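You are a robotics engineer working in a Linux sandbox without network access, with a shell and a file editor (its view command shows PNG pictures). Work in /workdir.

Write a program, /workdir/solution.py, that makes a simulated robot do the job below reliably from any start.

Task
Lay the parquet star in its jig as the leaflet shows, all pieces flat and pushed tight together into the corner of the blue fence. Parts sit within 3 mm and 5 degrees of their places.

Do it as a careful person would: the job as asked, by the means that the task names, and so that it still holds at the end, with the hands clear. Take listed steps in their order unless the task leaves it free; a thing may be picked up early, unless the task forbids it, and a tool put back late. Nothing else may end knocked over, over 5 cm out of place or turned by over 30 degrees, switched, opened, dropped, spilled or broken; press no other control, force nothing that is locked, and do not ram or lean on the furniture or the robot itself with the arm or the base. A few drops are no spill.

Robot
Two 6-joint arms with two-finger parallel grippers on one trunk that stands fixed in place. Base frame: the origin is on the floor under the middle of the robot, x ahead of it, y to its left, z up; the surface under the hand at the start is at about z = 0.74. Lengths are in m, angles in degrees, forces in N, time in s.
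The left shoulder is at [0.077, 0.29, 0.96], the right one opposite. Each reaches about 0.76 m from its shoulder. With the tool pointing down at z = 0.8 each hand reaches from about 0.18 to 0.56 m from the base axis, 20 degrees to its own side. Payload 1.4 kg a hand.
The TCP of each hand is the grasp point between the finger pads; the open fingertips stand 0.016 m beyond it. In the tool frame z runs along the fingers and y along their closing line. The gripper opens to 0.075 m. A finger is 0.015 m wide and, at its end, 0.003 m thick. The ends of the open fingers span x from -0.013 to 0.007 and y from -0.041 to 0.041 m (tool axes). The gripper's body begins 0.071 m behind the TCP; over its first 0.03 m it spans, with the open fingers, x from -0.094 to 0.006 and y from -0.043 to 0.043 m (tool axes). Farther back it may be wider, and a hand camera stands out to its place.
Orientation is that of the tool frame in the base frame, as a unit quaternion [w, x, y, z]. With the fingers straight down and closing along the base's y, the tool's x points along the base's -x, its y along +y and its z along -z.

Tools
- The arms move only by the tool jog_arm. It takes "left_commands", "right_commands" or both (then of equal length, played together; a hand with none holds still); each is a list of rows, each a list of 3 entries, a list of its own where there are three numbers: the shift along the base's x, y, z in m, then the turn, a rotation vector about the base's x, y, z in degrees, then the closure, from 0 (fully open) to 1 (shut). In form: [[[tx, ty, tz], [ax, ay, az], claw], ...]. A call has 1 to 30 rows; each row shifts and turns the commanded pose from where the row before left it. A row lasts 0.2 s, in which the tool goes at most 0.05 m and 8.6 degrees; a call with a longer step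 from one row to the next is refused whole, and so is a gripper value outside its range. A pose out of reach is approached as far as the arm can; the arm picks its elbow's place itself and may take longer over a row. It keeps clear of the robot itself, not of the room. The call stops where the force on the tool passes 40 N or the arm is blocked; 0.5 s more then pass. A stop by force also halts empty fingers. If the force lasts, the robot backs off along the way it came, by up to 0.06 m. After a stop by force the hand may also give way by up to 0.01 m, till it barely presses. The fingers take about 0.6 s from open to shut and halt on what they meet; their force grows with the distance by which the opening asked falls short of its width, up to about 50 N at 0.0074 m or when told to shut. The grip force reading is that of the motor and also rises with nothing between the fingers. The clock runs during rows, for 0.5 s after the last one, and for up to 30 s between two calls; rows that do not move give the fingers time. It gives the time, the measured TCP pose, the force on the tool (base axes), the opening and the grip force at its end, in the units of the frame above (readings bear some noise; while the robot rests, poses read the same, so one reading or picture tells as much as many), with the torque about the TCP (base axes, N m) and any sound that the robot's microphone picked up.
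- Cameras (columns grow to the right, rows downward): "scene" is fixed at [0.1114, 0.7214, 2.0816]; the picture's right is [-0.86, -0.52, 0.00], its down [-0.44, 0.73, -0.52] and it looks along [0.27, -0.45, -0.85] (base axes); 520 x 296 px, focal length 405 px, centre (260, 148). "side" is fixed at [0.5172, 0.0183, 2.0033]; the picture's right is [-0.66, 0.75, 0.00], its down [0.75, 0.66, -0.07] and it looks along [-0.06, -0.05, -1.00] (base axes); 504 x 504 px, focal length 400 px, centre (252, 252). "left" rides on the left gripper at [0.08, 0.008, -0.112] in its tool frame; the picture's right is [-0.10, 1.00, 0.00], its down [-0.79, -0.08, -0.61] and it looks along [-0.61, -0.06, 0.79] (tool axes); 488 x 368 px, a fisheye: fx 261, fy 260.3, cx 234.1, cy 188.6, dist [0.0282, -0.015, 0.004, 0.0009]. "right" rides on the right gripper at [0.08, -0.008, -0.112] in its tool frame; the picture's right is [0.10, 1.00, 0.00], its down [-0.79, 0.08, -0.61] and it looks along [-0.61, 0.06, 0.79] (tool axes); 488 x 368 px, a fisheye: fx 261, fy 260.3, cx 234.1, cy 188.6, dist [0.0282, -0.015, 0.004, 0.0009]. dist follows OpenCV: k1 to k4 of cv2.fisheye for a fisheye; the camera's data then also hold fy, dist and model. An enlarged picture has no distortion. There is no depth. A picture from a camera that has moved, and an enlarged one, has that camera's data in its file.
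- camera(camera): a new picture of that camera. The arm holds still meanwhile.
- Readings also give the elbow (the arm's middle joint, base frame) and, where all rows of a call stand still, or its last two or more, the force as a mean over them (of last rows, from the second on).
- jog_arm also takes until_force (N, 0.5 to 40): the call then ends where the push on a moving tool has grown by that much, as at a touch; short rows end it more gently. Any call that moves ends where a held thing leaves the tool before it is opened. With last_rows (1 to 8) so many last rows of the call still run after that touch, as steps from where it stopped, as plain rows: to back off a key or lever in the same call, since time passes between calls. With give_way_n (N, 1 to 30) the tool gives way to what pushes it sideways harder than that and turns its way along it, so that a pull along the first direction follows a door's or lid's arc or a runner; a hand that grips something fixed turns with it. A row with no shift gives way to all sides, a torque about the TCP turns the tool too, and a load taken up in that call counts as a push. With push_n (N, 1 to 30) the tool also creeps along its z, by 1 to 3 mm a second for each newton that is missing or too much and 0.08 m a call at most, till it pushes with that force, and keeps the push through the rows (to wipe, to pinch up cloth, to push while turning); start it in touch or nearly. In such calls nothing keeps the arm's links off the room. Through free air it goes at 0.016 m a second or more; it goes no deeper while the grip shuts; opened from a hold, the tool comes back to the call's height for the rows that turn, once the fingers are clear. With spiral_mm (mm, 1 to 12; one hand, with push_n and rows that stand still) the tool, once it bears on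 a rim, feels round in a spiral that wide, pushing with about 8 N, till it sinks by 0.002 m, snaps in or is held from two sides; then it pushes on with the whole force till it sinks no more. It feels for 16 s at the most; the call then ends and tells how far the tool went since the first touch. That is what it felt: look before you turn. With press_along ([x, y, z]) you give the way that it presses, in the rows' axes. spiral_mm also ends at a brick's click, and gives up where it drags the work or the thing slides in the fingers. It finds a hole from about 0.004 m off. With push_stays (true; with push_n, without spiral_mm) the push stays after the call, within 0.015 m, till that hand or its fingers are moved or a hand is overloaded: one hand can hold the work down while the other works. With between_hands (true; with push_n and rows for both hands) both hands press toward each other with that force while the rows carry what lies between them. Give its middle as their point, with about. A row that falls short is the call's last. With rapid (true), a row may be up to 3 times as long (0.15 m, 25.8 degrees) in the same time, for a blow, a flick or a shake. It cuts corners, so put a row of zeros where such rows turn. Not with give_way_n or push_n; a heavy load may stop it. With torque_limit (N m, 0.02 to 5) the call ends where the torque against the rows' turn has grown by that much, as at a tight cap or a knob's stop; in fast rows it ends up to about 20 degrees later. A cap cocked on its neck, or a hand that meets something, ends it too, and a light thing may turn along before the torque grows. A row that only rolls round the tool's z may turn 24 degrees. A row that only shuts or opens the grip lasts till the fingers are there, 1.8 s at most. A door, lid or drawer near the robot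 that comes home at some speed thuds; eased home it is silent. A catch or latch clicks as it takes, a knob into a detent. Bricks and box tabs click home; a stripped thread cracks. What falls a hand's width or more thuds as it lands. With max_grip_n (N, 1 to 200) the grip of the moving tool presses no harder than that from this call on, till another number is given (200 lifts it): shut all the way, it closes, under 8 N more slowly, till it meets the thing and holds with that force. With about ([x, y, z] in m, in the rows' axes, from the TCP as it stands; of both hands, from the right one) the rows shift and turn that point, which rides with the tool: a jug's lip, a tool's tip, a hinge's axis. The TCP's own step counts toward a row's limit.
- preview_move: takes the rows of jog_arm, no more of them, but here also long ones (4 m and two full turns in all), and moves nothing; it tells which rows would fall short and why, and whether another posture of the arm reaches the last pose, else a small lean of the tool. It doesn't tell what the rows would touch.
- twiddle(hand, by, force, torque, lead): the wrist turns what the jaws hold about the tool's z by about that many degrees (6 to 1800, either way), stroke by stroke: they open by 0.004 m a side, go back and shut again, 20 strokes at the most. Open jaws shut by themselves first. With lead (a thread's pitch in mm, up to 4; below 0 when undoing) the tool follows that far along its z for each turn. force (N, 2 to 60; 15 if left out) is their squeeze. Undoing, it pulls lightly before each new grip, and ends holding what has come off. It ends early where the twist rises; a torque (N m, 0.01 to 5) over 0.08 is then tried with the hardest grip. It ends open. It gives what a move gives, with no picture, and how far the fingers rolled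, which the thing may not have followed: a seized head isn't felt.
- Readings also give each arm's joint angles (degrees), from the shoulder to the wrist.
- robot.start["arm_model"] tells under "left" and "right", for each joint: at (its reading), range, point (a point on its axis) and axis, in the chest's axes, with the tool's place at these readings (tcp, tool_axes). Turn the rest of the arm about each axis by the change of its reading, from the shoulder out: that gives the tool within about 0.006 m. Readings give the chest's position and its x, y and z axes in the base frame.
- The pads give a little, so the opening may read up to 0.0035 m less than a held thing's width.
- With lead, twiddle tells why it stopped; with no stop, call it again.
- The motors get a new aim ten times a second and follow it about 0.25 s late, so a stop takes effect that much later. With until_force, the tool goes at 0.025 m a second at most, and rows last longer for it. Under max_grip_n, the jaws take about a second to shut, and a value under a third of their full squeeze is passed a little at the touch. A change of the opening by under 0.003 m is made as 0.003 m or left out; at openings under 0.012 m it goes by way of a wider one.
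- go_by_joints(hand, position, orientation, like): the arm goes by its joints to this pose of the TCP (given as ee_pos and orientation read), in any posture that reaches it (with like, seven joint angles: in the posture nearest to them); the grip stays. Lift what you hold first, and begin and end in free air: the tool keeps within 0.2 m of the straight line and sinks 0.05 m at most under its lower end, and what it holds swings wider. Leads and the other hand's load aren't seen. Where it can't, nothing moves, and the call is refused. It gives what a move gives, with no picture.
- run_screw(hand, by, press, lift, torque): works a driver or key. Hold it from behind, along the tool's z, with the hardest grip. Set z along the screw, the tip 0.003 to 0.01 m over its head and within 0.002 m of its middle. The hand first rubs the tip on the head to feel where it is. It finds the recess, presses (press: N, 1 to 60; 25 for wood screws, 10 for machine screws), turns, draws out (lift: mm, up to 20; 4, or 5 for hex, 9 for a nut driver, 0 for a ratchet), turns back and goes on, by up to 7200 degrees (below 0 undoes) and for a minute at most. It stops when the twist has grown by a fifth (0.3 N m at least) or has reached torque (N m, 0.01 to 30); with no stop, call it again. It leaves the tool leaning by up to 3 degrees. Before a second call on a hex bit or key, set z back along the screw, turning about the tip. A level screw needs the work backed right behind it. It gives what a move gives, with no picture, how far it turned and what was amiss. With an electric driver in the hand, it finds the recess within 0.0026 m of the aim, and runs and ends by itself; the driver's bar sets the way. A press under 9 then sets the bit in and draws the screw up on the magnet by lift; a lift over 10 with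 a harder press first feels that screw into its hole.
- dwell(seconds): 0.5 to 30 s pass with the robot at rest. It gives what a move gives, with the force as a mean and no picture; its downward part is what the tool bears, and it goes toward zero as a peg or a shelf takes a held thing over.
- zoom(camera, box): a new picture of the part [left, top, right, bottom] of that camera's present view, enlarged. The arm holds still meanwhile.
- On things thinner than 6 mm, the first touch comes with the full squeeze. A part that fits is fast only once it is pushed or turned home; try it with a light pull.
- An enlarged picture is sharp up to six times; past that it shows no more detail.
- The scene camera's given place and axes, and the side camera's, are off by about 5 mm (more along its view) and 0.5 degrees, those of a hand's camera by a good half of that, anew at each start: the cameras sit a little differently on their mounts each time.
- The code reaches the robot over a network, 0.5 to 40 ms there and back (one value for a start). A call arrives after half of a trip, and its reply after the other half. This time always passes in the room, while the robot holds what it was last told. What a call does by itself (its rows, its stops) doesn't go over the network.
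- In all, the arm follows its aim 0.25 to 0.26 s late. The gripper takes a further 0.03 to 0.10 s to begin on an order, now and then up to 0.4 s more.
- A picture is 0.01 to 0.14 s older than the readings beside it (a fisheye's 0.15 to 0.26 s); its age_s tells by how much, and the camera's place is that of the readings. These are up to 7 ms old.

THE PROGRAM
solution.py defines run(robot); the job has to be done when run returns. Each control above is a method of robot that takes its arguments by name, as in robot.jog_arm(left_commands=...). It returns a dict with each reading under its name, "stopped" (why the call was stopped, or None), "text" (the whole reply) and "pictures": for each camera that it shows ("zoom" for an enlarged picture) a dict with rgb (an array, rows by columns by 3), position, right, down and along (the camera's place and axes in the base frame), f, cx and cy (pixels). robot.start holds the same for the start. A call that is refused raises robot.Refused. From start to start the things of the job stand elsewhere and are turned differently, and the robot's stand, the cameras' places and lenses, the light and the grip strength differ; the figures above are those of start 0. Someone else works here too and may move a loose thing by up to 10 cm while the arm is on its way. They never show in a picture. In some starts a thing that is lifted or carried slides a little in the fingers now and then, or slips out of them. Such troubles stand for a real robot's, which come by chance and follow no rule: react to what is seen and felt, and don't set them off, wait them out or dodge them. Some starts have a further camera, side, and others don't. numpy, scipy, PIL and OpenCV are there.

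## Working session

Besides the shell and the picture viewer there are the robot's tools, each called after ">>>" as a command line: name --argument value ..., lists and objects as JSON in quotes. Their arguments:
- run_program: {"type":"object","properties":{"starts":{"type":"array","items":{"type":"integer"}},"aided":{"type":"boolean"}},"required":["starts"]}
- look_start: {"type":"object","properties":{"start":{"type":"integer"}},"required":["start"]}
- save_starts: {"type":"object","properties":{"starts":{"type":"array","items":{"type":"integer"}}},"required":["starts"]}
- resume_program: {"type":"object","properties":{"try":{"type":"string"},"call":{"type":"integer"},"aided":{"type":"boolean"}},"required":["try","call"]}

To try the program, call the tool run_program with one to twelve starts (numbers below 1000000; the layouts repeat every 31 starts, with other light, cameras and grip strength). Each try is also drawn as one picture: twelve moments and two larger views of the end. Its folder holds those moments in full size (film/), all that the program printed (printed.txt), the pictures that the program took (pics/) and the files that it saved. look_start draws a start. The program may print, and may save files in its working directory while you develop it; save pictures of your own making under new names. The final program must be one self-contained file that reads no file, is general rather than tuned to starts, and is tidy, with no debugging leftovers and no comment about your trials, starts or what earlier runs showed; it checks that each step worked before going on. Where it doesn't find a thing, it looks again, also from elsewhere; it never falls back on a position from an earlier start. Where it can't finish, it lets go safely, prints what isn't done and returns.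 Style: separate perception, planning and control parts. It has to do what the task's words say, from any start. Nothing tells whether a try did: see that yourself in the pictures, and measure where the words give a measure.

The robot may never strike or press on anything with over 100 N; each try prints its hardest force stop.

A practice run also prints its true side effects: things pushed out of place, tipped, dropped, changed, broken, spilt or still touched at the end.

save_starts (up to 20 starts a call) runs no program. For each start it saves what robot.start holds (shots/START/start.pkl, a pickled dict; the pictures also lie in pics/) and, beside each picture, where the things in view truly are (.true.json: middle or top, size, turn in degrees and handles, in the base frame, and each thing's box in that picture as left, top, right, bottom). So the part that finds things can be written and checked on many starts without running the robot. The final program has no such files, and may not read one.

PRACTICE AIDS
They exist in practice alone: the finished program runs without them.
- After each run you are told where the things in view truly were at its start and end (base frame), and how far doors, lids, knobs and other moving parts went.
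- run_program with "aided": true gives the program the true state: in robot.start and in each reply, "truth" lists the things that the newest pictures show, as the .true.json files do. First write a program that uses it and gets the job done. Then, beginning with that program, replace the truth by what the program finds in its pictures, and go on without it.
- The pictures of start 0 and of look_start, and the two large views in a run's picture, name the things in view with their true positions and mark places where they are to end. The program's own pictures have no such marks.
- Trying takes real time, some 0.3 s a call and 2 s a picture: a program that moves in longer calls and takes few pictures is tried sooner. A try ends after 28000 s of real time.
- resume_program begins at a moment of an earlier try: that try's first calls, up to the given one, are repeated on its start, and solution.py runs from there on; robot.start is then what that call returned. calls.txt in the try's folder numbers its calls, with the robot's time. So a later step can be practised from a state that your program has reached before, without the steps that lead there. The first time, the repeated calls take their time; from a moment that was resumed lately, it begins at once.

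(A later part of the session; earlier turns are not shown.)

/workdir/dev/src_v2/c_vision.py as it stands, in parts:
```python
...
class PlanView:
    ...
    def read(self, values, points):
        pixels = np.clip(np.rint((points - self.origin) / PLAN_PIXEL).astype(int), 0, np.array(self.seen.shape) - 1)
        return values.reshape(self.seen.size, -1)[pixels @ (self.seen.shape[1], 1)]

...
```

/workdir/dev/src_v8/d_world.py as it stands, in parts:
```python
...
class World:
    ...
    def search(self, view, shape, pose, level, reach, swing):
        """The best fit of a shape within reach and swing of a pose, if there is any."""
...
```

```bash
cd /workdir; sed -n 10,72p src/f_plan.py; sed -n '/^@dataclass\nclass Push/,$p' src/f_plan.py | head -0; sed -n 284,560p src/f_plan.py
```

```text
class Room:
    """What the hands have to keep clear of."""

    def __init__(self, world, but=None):
        self.world = world
        self.pieces = [piece for piece in world.pieces if piece.present and piece is not but]
        self.board = placed(BOARD_OUTLINE, world.jig.pose)
        self.fences = [placed(fence, world.jig.pose) for fence in FENCES]
        self.prisms = world.prisms(but)
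        self.leaflet = world.leaflet.planes(world.jig)

    def walls(self, level):
        """The fixed things that stop a piece sliding at this level."""
        return self.fences if level == BOARD else [self.board, self.world.leaflet.outline(self.world.jig)]

    def piece_gap(self, shape, poses, level):
        others = [piece.outline for piece in self.pieces if piece.level + THICKNESS > level]
        return least_gap(placed(shape.outline, poses), self.walls(level) + others)

    def finger_gap(self, postures, openings):
        gaps = np.full(postures.shape[:-1], np.inf)
        for level in {top for _, top in self.prisms}:
            prints, low = finger_prints(postures, openings, level + 2.5 * MM)
            apart = np.full(low.shape, np.inf)
            apart[low] = least_gap(prints[low], [outline for outline, top in self.prisms if top == level])
            gaps = np.minimum(gaps, apart.min(-1))
        return gaps

    def leaflet_gap(self, points):
        return (points @ self.leaflet[:, :3].T + self.leaflet[:, 3]).max(-1)

    def body_gap(self, postures, openings=MAX_OPENING):
        """The room between the gripper, but for its fingertips, and anything else."""
        tools = tool_frame(postures)
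        points = apply(tools, BODY_POINTS)
        fingers = apply(tools[..., None, :, :], finger_corners(openings)[..., 0, :, :])
        gaps = np.minimum(points[..., 2] - TABLE, self.leaflet_gap(points))
        low = points[..., 2] < CRUISE
        points, apart = points[low], gaps[low]
        for outline, top in self.prisms:
            apart = np.minimum(apart, np.maximum(outside(points[:, :2], outline) - 6 * MM, points[:, 2] - top))
        gaps[low] = apart
        return np.minimum(gaps.min(-1), self.leaflet_gap(fingers).min((-1, -2)))

    def joint_room(self, hand, postures):
        return arm_room(hand, self.world.joints_for(hand, tool_frame(postures))) - LEAST_JOINT_ROOM

    def working_room(self, hand, postures, level):
        """The joint room at postures on a level and straight above them, where the hand comes from."""
        above = shifted(postures, (0, 0, CRUISE - level))
        return np.minimum(self.joint_room(hand, postures), self.joint_room(hand, above))

    def misgiving(self, postures):
        """A cost for postures like those at which a hand has failed before."""
        costs = np.zeros(postures.shape[:-1])
        for failed in self.world.mishaps:
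            costs += 3 * np.exp(-(length(postures[..., :3] - failed[:3]) / (10 * MM)) ** 2
                                - (length(wrap(postures[..., 3:] - failed[3:])) / (15 * DEG)) ** 2)
        return costs


LEAST_GAIN = 0.4
# How likely a stroke is to end so many simulation steps beyond its aim.
STROKE_ERRORS = {-3: 0.1, -2: 0.2, -1: 0.3, 0: 0.3, 1: 0.1}
DRAG_SLACK, TIPPING_LEAD = 7 * MM, 12 * MM
DRAG_TILTS = np.array([48, 56, 62]) * DEG
PUSH_JIGGLE = np.array([0, 0, 7 * DEG, 3 * MM, 4 * DEG, 2 * DEG, 0, 0, 0.5 * MM])


@dataclass
class Push:
    """Lower the fingertips at a posture and move them level; `outcome` holds the poses expected.

    In a drag they press on the piece's top."""
    hand: str
    piece: Thing
    posture: np.ndarray
    opening: float
    stroke: np.ndarray
    outcome: dict
    gain: float
    drag: bool = False


class PushSearch:
    """Looks for the push after which cost(poses of the pieces) is least."""

    def __init__(self, world, pieces, cost, longest, rng):
        self.room, self.pieces, self.cost, self.rng = Room(world), pieces, cost, rng
        self.level, self.steps = pieces[0].level, int(longest / SLIDE_STEP)
        self.poses = np.array([piece.pose for piece in pieces])
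        self.outlines = np.array([piece.outline for piece in pieces])

    def draw(self, shares, ways, scatter, hands, count=3000):
        """Random pushes on the pieces, each about along its way."""
        rng, rows = self.rng, np.arange(count)
        pushes = np.zeros((count, 9))
        pushes[:, PIECE] = piece = rng.choice(len(shares), count, p=shares / shares.sum())
        pushes[:, HAND] = hand = rng.choice([list(HANDS).index(name) for name in hands], count)
        pushes[:, WAY] = way = ways[piece] + rng.normal(0, scatter, count)
        outlines = self.outlines[piece] - self.poses[piece, None, :2]
        sideways = cross(direction(way)[:, None], outlines)
        share = np.where(rng.random(count) < 0.5, rng.normal(0, 0.2, count), rng.uniform(-1, 1, count))
        pushes[:, SIDEWAYS] = abs(share) * np.where(share > 0, sideways.max(1), sideways.min(1))
        faces, sides = -normals(outlines), length(np.roll(outlines, -1, 1) - outlines)
        face = ((faces * direction(way)[:, None]).sum(-1) * (sides > MM) + rng.uniform(0, 0.4, (count, 4))).argmax(1)
        offset = self.poses[piece, :2] - np.array([shoulder(name)[:2] for name in HANDS])[hand]
        style = rng.choice(4, count, p=(0.4, 0.15, 0.3, 0.15))
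        square_on = bearing(faces[rows, face]) + np.pi * rng.integers(0, 2, count) + np.pi / 2 * (style == 1)
        pushes[:, HEADING] = np.where(style < 2, square_on, bearing(offset) + rng.normal(0, 20 * DEG, count))
        pushes[:, TILT] = np.clip((length(offset) - 0.45) * 3.6 + rng.normal(0.1, 0.22, count), -10 * DEG, 50 * DEG)
        widest = np.clip(sides[rows, face] - 18 * MM, 14 * MM, MAX_OPENING)
        pushes[:, OPENING] = (style == 0) * (rng.random(count) < 0.8) * widest * rng.choice((0.75, 1), count)
        stretched = (length(offset) > 0.63) & (style != 0) & (rng.random(count) < (length(offset) - 0.6) / 0.1)
        pushes[stretched, HEADING] = (bearing(offset) + rng.normal(0, 6 * DEG, count))[stretched]
        pushes[stretched, TILT] = rng.uniform(45, 66, stretched.sum()) * DEG
        pushes[stretched, ROLL] = rng.uniform(-90, 90, stretched.sum()) * DEG
        pushes[:, RUN_UP] = rng.uniform(3 * MM, 7 * MM, count)
        return pushes

    def prepare(self, pushes, most):
        """The pushes that a hand can make, with their first postures, longest strokes and effort."""
        ways, piece = direction(pushes[:, WAY]), pushes[:, PIECE].astype(int)
        starts = posture(np.zeros(3), *pushes[:, [HEADING, TILT, ROLL]].T)
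        tips = apply(tool_frame(starts)[:, None], finger_corners(pushes[:, OPENING])[:, :, 0])
        starts[:, 2] = self.level + FINGER_HEIGHT + MM - tips[..., 2].min((1, 2))
        prints, _ = finger_prints(starts, pushes[:, OPENING], self.level + THICKNESS)
        starts[:, :2] = self.poses[piece, :2] + pushes[:, [SIDEWAYS]] * ways[:, ::-1] * (-1, 1) - 0.17 * ways
        for _ in range(7):
            apart = gap(prints + starts[:, None, None, :2], self.outlines[piece, None]).min(1)
            starts[:, :2] += (apart - pushes[:, RUN_UP])[:, None] * ways
        keep = np.flatnonzero(apart < pushes[:, RUN_UP] + MM)
        keep = keep[self.spare(pushes[keep], starts[keep]) > 0]
        gaps = self.room.finger_gap(starts[keep], pushes[keep, OPENING])
        keep, gaps = keep[gaps > MM][:most], gaps[gaps > MM][:most]
        pushes, starts = pushes[keep], starts[keep]
        marks = np.linspace(0, self.steps, 8)
        path = shifted(starts[:, None], SLIDE_STEP * marks[:, None] * ways[keep, None])
        clear = (self.spare(pushes, path) > 0) & (self.room.body_gap(path, pushes[:, [OPENING]]) > 3 * MM)
        free = np.cumprod(clear, 1).sum(1)
        effort = np.exp(-gaps / (1.5 * MM)) + 0.1 * abs(pushes[:, ROLL]) + 0.1 * np.maximum(pushes[:, TILT] - 0.6, 0)
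        effort += self.room.misgiving(starts) + 0.3 * np.exp(-self.spare(pushes, starts) / (4 * DEG))
        return pushes[free > 1], starts[free > 1], marks[free - 1][free > 1], effort[free > 1]

    def spare(self, pushes, postures):
        """The joint room that each push's hand has at its postures."""
        spare = np.zeros(postures.shape[:-1])
        for index, hand in enumerate(HANDS):
            own = pushes[:, HAND] == index
            spare[own] = self.room.working_room(hand, postures[own], self.level)
        return spare

    def rate(self, pushes, starts, longest, effort, repeats=1):
        """The cost after each push and each step of it, over repeats with errors, and the poses."""
        errors = self.rng.normal(0, 1, (repeats, 3)) * (np.arange(repeats) > 0)[:, None]
        prints, _ = finger_prints(starts, pushes[:, OPENING], self.level + THICKNESS)
        erring = prints + 1.3 * MM * errors[:, None, None, None, :2]
        poses = slide([piece.shape for piece in self.pieces], self.poses, self.room.walls(self.level),
                      erring.reshape(-1, 2, 4, 2), np.tile(direction(pushes[:, WAY]), (repeats, 1)), self.steps + 1,
                      np.repeat(np.exp(0.35 * errors[:, 2]), len(pushes)))
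        costs = self.cost(poses).reshape(repeats, len(pushes), -1).mean(0)
        steps = np.arange(self.steps + 1)
        costs = sum(odds * costs[:, np.maximum(steps + lag, 0)] for lag, odds in STROKE_ERRORS.items())
        costs += effort[:, None] + 0.025 * steps + self.tipping(pushes, prints, poses)
        return np.where(steps <= longest[:, None], costs, np.inf), poses

    def tipping(self, pushes, prints, poses):
        """A cost for the steps in which an overhanging finger bears near a sharp corner, which may tip the piece."""
        piece = pushes[:, PIECE].astype(int)
        stout = np.array([np.inf if piece.shape is SQUARE else piece.shape.radius - 17 * MM for piece in self.pieces])
        middles = poses[np.arange(len(pushes)), :, piece, :2]
        moving = length(np.diff(middles, axis=1)) > 0.1 * MM
        middles = middles - SLIDE_STEP * np.arange(middles.shape[1])[:, None] * direction(pushes[:, [WAY]])
        levers = ((middles[:, 1:, None, None] - prints[:, None]) * normals(prints)[:, None]).sum(-1).max(-1).min(-1)
        overhang = pushes[:, [TILT]] * (np.cos(pushes[:, [WAY]] - pushes[:, [HEADING]]) < 0.2)
        risky = moving & (levers > stout[piece, None])
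        return np.interp(overhang, (28 * DEG, 42 * DEG), (0, 1.5)) * np.cumsum(risky, 1)

    def best(self, pushes):
        """The best of these pushes and of their neighbours, or None if none is worth making."""
        for most, kept in ((200, 10), (110, 8)):
            batch = self.prepare(pushes, most)
            if not len(batch[0]):
                return None
            leaders = np.argsort(self.rate(*batch)[0].min(1))[:kept]
            batch = [part[leaders] for part in batch]
            jiggled = np.tile(batch[0], (30, 1))
            pushes = np.vstack([batch[0], jiggled + self.rng.normal(0, 1, jiggled.shape) * PUSH_JIGGLE])
        costs, poses = self.rate(*batch, repeats=9)
        index, step = np.unravel_index(costs.argmin(), costs.shape)
        push, start = batch[0][index], batch[1][index]
        gain = float(self.cost(self.poses[None, None])[0, 0] - costs.min())
        if gain < LEAST_GAIN:
            return None
        outcome = dict(zip(self.pieces, poses[index, max(step - 1, 0)]))
        return Push(list(HANDS)[int(push[HAND])], self.pieces[int(push[PIECE])], start, push[OPENING],
                    step * SLIDE_STEP * direction(push[WAY]), outcome, gain)

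    def best_drag(self, hands):
        """The best way to draw the first piece along a free path with a finger laid on its top."""
        piece, steps, ways = self.pieces[0], np.arange(self.steps + 1), direction(np.arange(0, 360, 10) * DEG)
        poses = np.tile(self.poses, (len(ways), len(steps), 1, 1))
        poses[:, :, 0, :2] += SLIDE_STEP * steps[:, None] * ways[:, None]
        gaps = Room(self.room.world, but=piece).piece_gap(piece.shape, poses[:, :, 0], self.level)
        free = np.cumprod(gaps > min(gaps[0, 0], 3 * MM) - 0.3 * MM, 1)
        costs = np.where(free, self.cost(poses) + 0.025 * steps, np.inf)
        gains = costs[0, 0] - costs
        hand = min(hands, key=lambda hand: length(piece.pose[:2] - shoulder(hand)[:2]))
        plans = []
        for side, tilt, opening in itertools.product((1, -1), DRAG_TILTS, (0, 35 * MM)):
            heading = bearing(piece.pose[:2] - shoulder(hand)[:2]) - side * 16 * DEG
            postures, touches, wedges = finger_on_top(piece, heading, tilt, side * np.pi / 2, opening)
            usable = (self.room.joint_room(hand, postures) > 0) & (self.room.body_gap(postures, opening) > 6 * MM)
            if not usable.any():
                continue
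            postures, touches, wedges = postures[usable], touches[usable], wedges[usable]
            steady = np.tanh(-outside(touches + TIPPING_LEAD * ways[:, None, None], piece.outline) / (5 * MM))
            holds = np.clip(0.3 + np.moveaxis(wedges @ ways.T, -1, 0), 0, 1)
            off_middle = length(touches[:, 0] - piece.pose[:2])
            odds = (steady * holds).mean(-1) - 0.07 * self.room.misgiving(postures) - 2 * off_middle
            for way, touch in enumerate(odds.argmax(1)):
                track = touches[touch, 0] + (SLIDE_STEP * steps[:, None] + TIPPING_LEAD / 2) * ways[way]
                step = gains[way, :max((outside(track, piece.outline) < 0).sum(), 7)].argmax()
                gain = gains[way, step] * odds[way, touch] * (1 - tilt / 4)
                plans.append(Push(hand, piece, postures[touch], opening, (step * SLIDE_STEP + DRAG_SLACK) * ways[way],
                                  {piece: poses[way, step, 0]}, gain, drag=True))
        for plan in sorted(plans, key=lambda plan: -plan.gain):
            end = shifted(plan.posture, plan.stroke)[None]
            if plan.gain <= LEAST_GAIN:
                break
            if self.room.body_gap(end, plan.opening) > 6 * MM and self.room.joint_room(hand, end) > 0:
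                return plan
        return None


def finger_on_top(piece, heading, tilt, roll, opening):
    """Postures that lay a slanting finger on a piece; for each, and for some errors of it, where the
    finger touches and which way it wedges the piece. It wedges where its tip reaches over an edge."""
    bare = posture(np.zeros(3), heading, tilt, roll)
    edges = min(apply(tool_frame(bare), finger_corners(opening)[:, :2, 2:]), key=lambda finger: finger[..., 2].min())
    tip = edges[0].mean(0)
    underside = np.linspace(edges[0], edges[1], 14)[:9]
    underside = np.concatenate([underside.mean(1, keepdims=True), underside], 1).reshape(-1, 3) - tip
    errors = np.vstack([(0, 0), 3 * MM * direction(np.arange(6) * np.pi / 3)])
    tips = piece.pose[:2] + np.array(list(itertools.product(np.arange(-36, 37, 2) * MM, repeat=2)))
    points = tips[:, None, None] + errors[:, None] + underside[:, :2]
    over = outside(points, piece.outline) < 0
    usable, first = over.any(-1).all(-1), over.argmax(-1)
    touches = np.take_along_axis(points, first[..., None, None], 2)[usable, :, 0]
    across = normals(piece.outline)
    crossed = (touches @ across.T - (across * piece.outline).sum(1)).argmax(-1)
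    return (shifted(bare, raised(tips[usable], piece.level + THICKNESS) - tip), touches,
            -across[crossed] * (first[usable, :, None] > 2))


def misfit(shape, poses, target):
    """About how far a piece's corners are from where they belong."""
    twist = wrap(poses[..., 2] - target[2], shape.period)
    return np.hypot(length(poses[..., :2] - target[:2]), 0.7 * shape.radius * twist)


def plan_seating(world, targets, rng, hands=tuple(HANDS)):
    """The push that brings pieces nearest to their targets, given as (pose, tolerance) in the room."""
    on_board = [piece for piece in world.pieces if piece.present and piece.level == BOARD]
    pieces = list(targets) + [piece for piece in on_board if piece not in targets]

    def cost(poses):
        return sum(np.hypot(misfit(piece.shape, poses[:, :, i], target), tolerance) / MM
                   for i, (piece, (target, tolerance)) in enumerate(targets.items()))

    errors = np.array([misfit(piece.shape, piece.pose, target) for piece, (target, _) in targets.items()])
    ways = np.array([bearing(target[:2] - piece.pose[:2] + MM) for piece, (target, _) in targets.items()])
    search = PushSearch(world, pieces, cost, min(errors.max() * 1.2 + 22 * MM, 80 * MM), rng)
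    return search.best(search.draw(errors**2, ways, 30 * DEG, hands))


def grip_reach():
    """How far from its shoulder a hand grips, for headings from 0 to 180 degrees off the arm's."""
    radii = np.arange(0.3, 0.75, 0.004)
    tips = raised(shoulder("left")[:2] + np.outer(radii, (1, 0)), TABLE + 8 * MM)[:, None, None]
    low = posture(tips, np.arange(0, 181, 5)[:, None] * DEG, TILTS)
    spare = joint_room(backward("left", tool_frame(np.stack([low, shifted(low, (0, 0, CRUISE - TABLE))])))).min(0)
    return (radii[:, None] * (spare > LEAST_JOINT_ROOM).any(-1)).max(0)


GRIP_REACH = grip_reach()
NEAREST_GRIP = 0.26


def grip_lack(shape, poses, others, margin):
    """About how far a piece has to move before a hand can grip it among these outlines."""
    points, headings = placed(GRIPS[shape][:, :2], poses), poses[..., None, 2] + GRIPS[shape][:, 2]
    arms = points - np.array([shoulder(hand)[:2] for hand in HANDS]).reshape((2,) + (1,) * (points.ndim - 1) + (2,))
    reach = np.interp(abs(wrap(headings - bearing(arms))), np.arange(0, 181, 5) * DEG, GRIP_REACH)
    out_of_reach = np.maximum(np.maximum((length(arms) - reach).min(0), NEAREST_GRIP - points[..., 0]) + margin, 0)
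    aside = GRIP_WIDTH[shape] / 2 + 5 * MM
    pads = np.array(list(itertools.product((-14 * MM, 0, 14 * MM), (-aside, aside))))
    pads = (points[..., None, :] + rotated(pads, headings[..., None])).reshape(poses.shape[:-1] + (-1, 2))
    across = normals(others)
    apart = (across @ pads.swapaxes(-1, -2)[..., None, :, :] - (across * others).sum(-1)[..., None]).max(-2).min(-2)
    cramped = np.maximum(5 * MM + margin / 2 - apart.reshape(headings.shape + (-1,)).min(-1), 0)
    return (out_of_reach + 1.5 * cramped + 8 * MM * GRIPS[shape][:, 3]).min(-1)


def plan_fetch(world, piece, margin, rng, hands=tuple(HANDS)):
    """The push or drag that brings a piece nearest to where it can be gripped."""
    pieces = [piece] + [other for other in world.pieces if other is not piece and other.present
                        and other.level == piece.level and gap(other.outline, piece.outline) < 0.11]
    walls = Room(world).walls(piece.level)
    shoulders = np.array([shoulder(hand)[:2] for hand in HANDS])

    def remoteness(poses):
        beyond = np.maximum(length(poses[..., None, :2] - shoulders).min(-1) - 0.7 + 4 * margin, 0)
        return 1.5 * beyond + 3 * np.maximum(outside(poses[..., :2], world.work_area) + 10 * MM, 0)

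    def cost(poses):
        some = poses[:, ::3]
        others = [placed(other.shape.outline, some[:, :, i]) for i, other in enumerate(pieces) if i]
        others = np.stack(others + [np.broadcast_to(wall, some.shape[:2] + wall.shape) for wall in walls], 2)
        shoved = length(some[:, :, 1:, :2] - search.poses[1:, :2]).sum(-1) * (0.1 if piece.level == TABLE else 1)
        total = grip_lack(piece.shape, some[:, :, 0], others, margin) + remoteness(some).sum(-1) + shoved
        return np.repeat(total, 3, 1)[:, :poses.shape[1]] / (3 * MM)

    search = PushSearch(world, pieces, cost, 84 * MM, rng)
    shares = np.array([4.0] + [gap(other.outline, piece.outline) < 15 * MM for other in pieces[1:]])
    drag = search.best_drag(hands)
    if drag and length(piece.pose[:2] - shoulders).min() > 0.675:
        return drag
    push = search.best(search.draw(shares, np.full(len(pieces), np.pi), 80 * DEG, hands, 5000))
    return max(filter(None, (push, drag)), key=lambda plan: plan.gain, default=None)


# ======================================================================================
# Planning: getting a piece to lie flat again
# ======================================================================================

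RAKE_STROKES = np.arange(5, 240, 5) * MM
RISE = np.array([0, 0, CRUISE - TABLE])
```

```bash
cd /workdir/runs; for s in 194 197 200; do echo == $s; n=$(grep -n "===== D$" 063_start$s/log.txt | head -1 | cut -d: -f1); tail -n +$n 063_start$s/log.txt | grep -v "lower True\|stroke\|shut" | head -42 | cut -c1-170; done
```

```text
== 194
1320 ===== D
1320 fetch ['r4']
1331       pic 162 l tip [-0.62  0.35  0.67] seen 1 0.91  
1336 PUSH left r4 (724,271,78) (758,193,748 h-1 t54 r79) open 0 by [-82.  18.] gain 45.4 expect (677,282,57)
1350       pic 163 l tip [0.38 0.52 0.43] seen 1 0.89  r4 moved 6
1350    pushed (681,282,60) miss [ 3.58 -0.19] 3.1 | T4(-1.7,-1.1,0.6)
1350 fetch ['r4']
1353 PUSH left r4 (681,282,60) (708,253,750 h4 t44 r0) open 0 by [-51.  16.] gain 16.2 expect (641,295,54)
1363       pic 164 l tip [-0.35  0.19 -0.47] seen 1 0.91  r4 moved 10
1363    pushed (645,297,48) miss [4.4  1.83] -5.9 | T4(-1.7,-1.1,0.6)
1363 CARRY left r4 (645,297,48) (635,286,748 h48 t35 r0) open 46 -> (-248,-127,-90) final cost 3.0
1367     picked True 26.8
1374       pic 165 l tip [ 1.29  0.76 -0.02] seen 17 0.85  held 0.87 [ 2.23 -0.16 -0.42] -0.2
1381       pic 166 l tip [0.29 0.41 0.29] seen 18 0.84 J0.68 r4 moved 6
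1383       pic 167 l tip [ 0.25 -0.21 -0.44] seen 19 0.85 J0.74 
1386       PROPPED r4 0.67
1390       pic 168 l tip [-1.58 -1.08 -0.27] seen 19 0.83 J0.67 
1392       pic 169 l tip [-0.68 -0.39 -0.08] seen 16 0.90  
1394       PROPPED r4 0.78
1394    carried True off [1.11 5.38] -1.3
1394 ANEW D T4(-1.9,-1.3,0.5) D(-17.9,-0.6,-1.3)
1402       pic 170 r tip [ 0.27 -0.53  0.46] seen 14 0.87  r4 moved 4
1404       pic 171 r tip [ 0.1  -0.18 -0.36] seen 14 0.90  
1408       PROPPED r4 0.72
1410       pic 172 r tip [-0.62  0.12 -0.58] seen 16 0.83  r4 moved 4
1412       pic 173 r tip [-0.21 -0.16 -0.04] seen 18 0.86  
1415       PROPPED r4 0.74
1416 CARRY right r4 (349,-148,-90) (349,-149,758 h90 t12 r0) open 41 -> (-244,-127,-90) final cost 1.8
1419     picked True 26.8
1422       pic 174 r tip [-0.92  0.43  1.68] seen 17 0.85  held 0.92 [-1.29 -0.07 -2.71] -1.8
1424     lower False [-0.26  1.95  6.02] F [-0.4 -1.5  1.1]
1426       pic 175 r tip [ 0.3  -1.12 -0.07] seen 17 0.85  held 0.95 [0.2  0.07 0.12] 0.3
1427     lower False [-0.4   2.61  6.13] F [0.4 0.1 0.6]
1435       pic 176 r tip [ 1.43  1.87 -1.01] seen 14 0.89  
1437       pic 177 r tip [-0.21 -0.02  0.07] seen 14 0.91  
1438       unpropped r4 0.93
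1438    carried False off [-2.46  4.91] -0.4
1446       pic 178 l tip [1.75 1.02 0.82] seen 19 0.82 J0.68 
1447       pic 179 l tip [0.11 0.09 0.05] seen 19 0.87 J0.71 
1448       unpropped r4 0.92
1448 CARRY left r4 (350,-149,-90) (350,-149,759 h-90 t24 r0) open 39 -> (-248,-127,-90) final cost 2.1
1451     picked True 26.6
== 197
1201 ===== D
1201 fetch ['r2']
1211       pic 138 l tip [-2.66  1.67 -1.73] seen 1 0.76  
1212 DRAG left r2 (760,266,-88) (782,260,761 h13 t48 r-90) open 0 by [-28.  24.] gain 14.8 expect (737,285,-88)
1217       pic 139 l tip [ 1.26 -0.94  1.85] seen 0 0.00  LOST r2 0.76
1226       pic 140 l tip [ 0.08 -0.03  0.06] seen 1 0.86  FOUND r2(763,263,-89)
1226    pushed (763,263,-89) miss [ 26.11 -21.84] -0.9 | S4(-1.7,0.5,-0.1) C(0.1,-1.0,-0.5)
1226 fetch ['r2']
1228 DRAG left r2 (763,263,-89) (791,273,761 h-19 t56 r90) open 0 by [-28.  24.] gain 16.6 expect (740,282,-89)
1232       pic 141 l tip [ 1.67 -4.4  -5.35] seen 1 0.66  
1242       pic 142 l tip [-1.73  4.15  4.22] seen 1 0.87  r2 moved 8
1242    pushed (748,281,-88) miss [ 8.1  -1.17] 1.1 | S4(-1.7,0.5,-0.1) C(0.1,-1.0,-0.5)
1242 fetch ['r2']
1246 DRAG left r2 (748,281,-88) (781,280,774 h14 t48 r-90) open 35 by [-28.  24.] gain 13.6 expect (726,300,-88)
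1251       pic 143 l tip [-2.9  -8.3  -5.71] seen 1 0.62  
1261       pic 144 l tip [2.96 7.11 5.16] seen 1 0.84  r2 moved 13
1261    pushed (737,295,-87) miss [11.19 -5.57] 1.0 | S4(-1.7,0.5,-0.1) C(0.1,-1.0,-0.5)
1261 fetch ['r2']
1263 DRAG left r2 (737,295,-87) (764,311,761 h-16 t48 r90) open 0 by [-28.  24.] gain 13.5 expect (714,314,-87)
1268       pic 145 l tip [ 1.78 -1.84  2.63] seen 1 0.70  
1277       pic 146 l tip [-1.26  1.55 -1.25] seen 1 0.84  r2 moved 4
1277    pushed (717,316,-86) miss [3.6  1.58] 1.0 | S4(-1.7,0.5,-0.1) C(0.1,-1.0,-0.5)
1277 fetch ['r2']
1282 PUSH left r2 (717,316,-86) (760,352,750 h3 t50 r54) open 0 by [-78. -31.] gain 60.1 expect (656,287,-74)
1293       pic 147 l tip [-0.19  0.12 -0.1 ] seen 1 0.81  r2 moved 23
1293    pushed (676,295,-73) miss [20.97  8.36] 0.4 | S4(-1.7,0.5,-0.1) C(0.1,-1.0,-0.5)
1293 fetch ['r2']
1296 PUSH left r2 (676,295,-73) (703,339,750 h-23 t45 r0) open 0 by [-75. -20.] gain 47.6 expect (622,279,-58)
1307       pic 148 l tip [-0.37 -0.   -0.61] seen 1 0.73  r2 moved 15
1307    pushed (637,280,-55) miss [14.74  1.39] 2.7 | S4(-1.7,0.5,-0.1) C(0.1,-1.0,-0.5)
1307 CARRY left r2 (637,280,-55) (638,278,748 h-55 t35 r0) open 46 -> (-244,-127,-90) final cost 2.1
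1312     picked True 26.9
1319       pic 149 l tip [0.36 1.01 1.49] seen 17 0.82  held 0.72 [ 0.95  0.3  -0.35] -0.2
1325       pic 150 l tip [-1.24 -1.59 -0.33] seen 18 0.84  
1326       pic 151 l tip [-0.19 -0.31 -0.15] seen 17 0.88  
1327       PROPPED r2 0.55
1330       pic 152 l tip [ 1.24  0.79 -0.72] seen 20 0.82 J0.53 
1332       pic 153 l tip [ 0.1  -0.08 -0.36] seen 20 0.89 J0.57 
1333       PROPPED r2 0.57
1333    carried True off [5.59 5.67] -1.5
1333 ANEW D D7(-0.9,-0.9,-1.0) S4(-1.7,0.4,-0.1) C(0.0,-0.9,-0.5) D(-9.4,-0.3,-1.5)
1342       pic 154 r tip [ 0.28  0.45 -0.4 ] seen 13 0.93  r2 moved 5
== 200
1184 ===== D
1184 fetch ['r1']
1191       pic 144 l tip [0.11 0.34 0.34] seen 1 0.87  
1193 PUSH left r1 (617,352,-83) (645,387,748 h5 t29 r0) open 0 by [-56. -14.] gain 16.8 expect (576,344,-65)
1204       pic 145 l tip [0.47 0.35 0.15] seen 1 0.78  r1 moved 6
1204    pushed (578,339,-65) miss [ 1.83 -5.37] 0.9 | D8(-1.9,0.3,-0.3) T3(1.3,-0.6,-0.2) T4(-1.1,1.6,0.2)
1204 CARRY left r1 (578,339,-65) (578,338,747 h-65 t24 r0) open 46 -> (-244,-127,-90) final cost 2.0
1207     picked True 27.0
1215       pic 146 l tip [-0.47  1.53  0.1 ] seen 16 0.90  held 0.74 [-0.35 -0.16 -0.21] -0.1
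1221       pic 147 l tip [-0.09 -1.63 -0.25] seen 12 0.91  
1222       pic 148 l tip [-0.62 -0.41  0.3 ] seen 13 0.88  
1224       PROPPED r1 0.64
1227       pic 149 l tip [ 0.26  1.37 -0.7 ] seen 19 0.82 J0.60 r1 moved 7
1229       pic 150 l tip [ 0.06  0.03 -0.63] seen 19 0.87 J0.66 
1231       PROPPED r1 0.72
1231    carried True off [0.96 5.79] -0.9
1231 ANEW D D8(-1.6,0.2,-0.3) T3(1.2,-0.6,-0.3) T4(-1.0,1.5,0.2) D(-14.0,-0.2,-0.9)
1241       pic 151 r tip [-0.52  0.4   0.45] seen 14 0.86  r1 moved 6
1243       pic 152 r tip [-0.22 -0.26  0.06] seen 15 0.89  
1247       PROPPED r1 0.57
1251       pic 153 r tip [-0.79  0.18  0.13] seen 17 0.80 J0.56 
1254       pic 154 r tip [ 0.21 -0.1  -0.25] seen 16 0.90  
1256       PROPPED r1 0.73
1256 CARRY right r1 (295,59,-88) (295,58,758 h92 t12 r0) open 38 -> (-244,-127,-90) final cost 2.3
1259     picked True 27.0
1263       pic 155 r tip [-1.69 -0.14  0.53] seen 15 0.91  held 0.81 [-1.41  0.1  -3.58] -2.3
1269       pic 156 r tip [ 0.57  0.35 -0.2 ] seen 16 0.90  
1271       pic 157 r tip [-0.21 -0.08 -0.12] seen 14 0.90  
1271       unpropped r1 0.94
1271    carried True off [-1.11  2.75] -0.4
1286       pic 158 l tip [ 1.02 -0.19  0.88] seen 14 0.93  
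1288       pic 159 l tip [-0.14 -0.12  0.04] seen 15 0.91  
1289       unpropped r1 0.92
1293 PUSH left r1 (293,56,-88) (252,73,759 h2 t-10 r0) open 75 by [29.  8.] gain 15.7 expect (310,59,-88)
1303       pic 160 l tip [-0.72 -1.34  0.5 ] seen 14 0.92  r1 moved 4
1305       pic 161 l tip [-0.39 -0.47  0.05] seen 14 0.92  
1306       unpropped r1 0.98
1306    pushed (305,59,-88) miss [-4.4 -0.2] -0.1 | D8(-1.4,0.3,-0.1) T4(-1.5,0.6,-0.2) D(-4.1,-0.6,-0.3)
1310 PUSH left r1 (305,59,-88) (263,95,759 h2 t-10 r0) open 56 by [17.  6.] gain 3.7 expect (310,60,-88)
1318       pic 162 l tip [ 0.09 -0.33  0.04] seen 15 0.92  
1320       pic 163 l tip [-0.22 -0.25 -0.01] seen 15 0.93  
1322       unpropped r1 0.99
```

```bash
cd /workdir/dev; cat > st1.py <<'EOF'
import glob,re,sys,numpy as np
np.set_printoptions(suppress=True,precision=1,linewidth=200)
R={}
for f in sorted(sum([glob.glob('/workdir/runs/%s*/log.txt'%k) for k in sys.argv[1:]],[])):
    L=open(f).read().split('\n'); cur=None
    for l in L:
        m=re.search(r'CARRY (\w+) r\d+ \S+ \((.*?)\) open \d+ -> \((.*?)\) final',l)
        if 'CARRY' in l: cur=m; held=None; prop=False
        if cur and 'held' in l and 'pic' in l: held=re.search(r'held (.*)',l)[1]
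        if cur and 'PROPPED' in l: prop=True
        m=re.search(r'carried True off \[(.*)\]',l)
        if m and cur:
            g=np.array(cur[3].split(','),float); off=np.array(m[1].split(),float)
            k=('A' if g[0]>-80 else 'D') if abs(abs(g[2])-90)<5 else ('B' if g[1]>-80 else 'C')
            if k in 'AD': off=off[::-1]; g=g[[1,0,2]]
            R.setdefault(k,[]).append(np.r_[g[:2],off])
            if k=='D': print(f[14:27],cur[1],cur[2],g,off,held,'PROP'*prop)
for k,v in sorted(R.items()):
    v=np.array(v); print(k,len(v),'goal len',np.unique(v[:,0],return_counts=True),'lengthwise',np.percentile(v[:,2],[0,10,50,90,100]),'lateral',np.percentile(v[:,3],[0,10,50,90,100]))
EOF
python st1.py 063 055
```

```text
055_start172/ right 618,-204,746 h-106 t-15 r0 [-130. -247.  -90.] [8.4 3.4] 0.64 [ 0.07  0.73 -0.77] -0.3 
055_start173/ left 387,281,744 h91 t0 r0 [-127. -247.  -90.] [4.4 4.3] 0.84 [-0.29  0.3   0.96] -0.5 
055_start174/ left 391,-166,747 h-34 t24 r0 [-127. -243.  -90.] [1.5 0.4] 0.78 [-1.01 -0.11 -0.98] -0.1 
055_start175/ right 588,-191,747 h81 t24 r0 [-127. -243.  -90.] [-0.3 -2.6] 0.85 [-0.04 -0.18 -0.49] 0.2 
055_start176/ right 420,-186,746 h-25 t12 r0 [-127. -243.  -90.] [0.7 2.2] 0.82 [ 0.26 -0.03  0.82] 0.2 
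055_start177/ left 576,256,748 h-82 t35 r0 [-127. -243.  -90.] [ 3.4 -1.3] 0.65 [ 0.14  0.06 -1.63] -0.7 
055_start178/ left 604,355,746 h-107 t-15 r0 [-127. -243.  -90.] [0.8 3.3] 0.92 [ 0.43 -0.   -0.44] 0.9 
055_start179/ right 359,-202,746 h116 t12 r0 [-127. -243.  -90.] [-4.8  0.6] 0.90 [-1.47 -0.06  3.21] 0.6 
055_start180/ right 596,-344,746 h108 t-15 r0 [-127. -243.  -90.] [3.  1.7] 0.96 [ 0.14 -0.12  0.06] 0.5 
055_start181/ left 457,0,760 h-127 t35 r0 [-130.  -89.   90.] [ 8.  -2.8] 0.78 [-6.23 -0.25  6.47] -0.6 
055_start181/ right 335,-161,746 h-55 t12 r0 [-127. -243.  -90.] [-1.2  1.6] 0.91 [-0.12 -0.13  0.36] -0.6 
055_start182/ left 418,152,747 h29 t24 r0 [-127. -243.  -90.] [ 1.4 -2.1] 0.92 [-0.72 -0.02 -0.01] -0.2 
055_start184/ right 609,-171,748 h71 t35 r0 [-127. -243.  -90.] [-2.9  1.8] 0.59 [-2.25  0.19  0.92] -0.2 
063_start191/ right 481,-83,760 h-55 t35 r0 [-151. -109.   90.] [0.  0.1] 0.81 [-0.9   0.05 -0.86] -0.7 
063_start191/ left 623,296,748 h-46 t35 r0 [-127. -244.  -90.] [2.5 3.9] 0.87 [-0.62 -0.67  0.35] -0.0 
063_start192/ left 650,400,749 h-48 t45 r0 [-127. -244.  -90.] [-0.1  0.7] 0.92 [-0.94 -0.   -1.54] -0.0 
063_start193/ left 331,260,746 h60 t12 r0 [-127. -244.  -90.] [-1.  -2.3] 0.84 [-0.21 -0.    0.92] -1.1 
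063_start194/ left 635,286,748 h48 t35 r0 [-127. -248.  -90.] [5.4 1.1] 0.87 [ 2.23 -0.16 -0.42] -0.2 PROP
063_start194/ left 350,-149,759 h-90 t24 r0 [-127. -248.  -90.] [ 3.8 -2. ] 0.92 [ 0.01 -0.05  0.66] -0.3 
063_start195/ left 605,185,748 h-78 t35 r0 [-127. -244.  -90.] [3.7 1.5] 0.79 [ 0.16  0.15 -2.1 ] -0.0 
063_start196/ right 354,-225,746 h-59 t12 r0 [-127. -244.  -90.] [2. 1.] 0.85 [-0.58 -0.02  0.94] -0.9 
063_start197/ left 638,278,748 h-55 t35 r0 [-127. -244.  -90.] [5.7 5.6] 0.72 [ 0.95  0.3  -0.35] -0.2 PROP
063_start197/ right 357,-72,758 h85 t-15 r0 [-127. -244.  -90.] [-0.3  1.3] 0.87 [ 0.69 -0.11 -3.58] -0.4 
063_start198/ right 587,-194,747 h79 t24 r0 [-127. -244.  -90.] [-2.7  0.1] 0.91 [ 0.2   0.24 -1.97] -0.4 
063_start199/ right 335,-148,744 h-40 t0 r0 [-127. -244.  -90.] [ 4.6 -0.5] 0.72 [-1.42  1.04 -0.41] -2.0 
063_start200/ left 578,338,747 h-65 t24 r0 [-127. -244.  -90.] [5.8 1. ] 0.74 [-0.35 -0.16 -0.21] -0.1 PROP
063_start200/ right 295,58,758 h92 t12 r0 [-127. -244.  -90.] [ 2.8 -1.1] 0.81 [-1.41  0.1  -3.58] -2.3 
063_start201/ right 611,-289,748 h64 t35 r0 [-127. -248.  -90.] [-2.3 -4.2] 0.64 [ 1.57  0.03 -0.48] 0.2 
A 22 goal len (array([-136., -133., -130.]), array([ 1,  4, 17])) lengthwise [-3.1 -2.   0.8  4.3 11.2] lateral [-8.2 -2.6  0.2  1.9  2.2]
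B 24 goal len (array([-169., -159., -151., -145., -140.]), array([ 3,  1,  3, 13,  4])) lengthwise [-5.7 -2.2 -0.3  0.8  1.2] lateral [-2.  -1.4 -0.1  2.   3.6]
C 24 goal len (array([-181., -169., -133., -130., -127.]), array([ 2,  1,  1, 19,  1])) lengthwise [-5.6 -5.   0.1  3.3  6.5] lateral [-4.4 -2.5 -0.1  2.2  4.6]
D 28 goal len (array([-151., -130., -127.]), array([ 1,  2, 25])) lengthwise [-4.8 -2.4  1.7  5.7  8.4] lateral [-4.2 -2.4  0.8  3.5  5.6]
```

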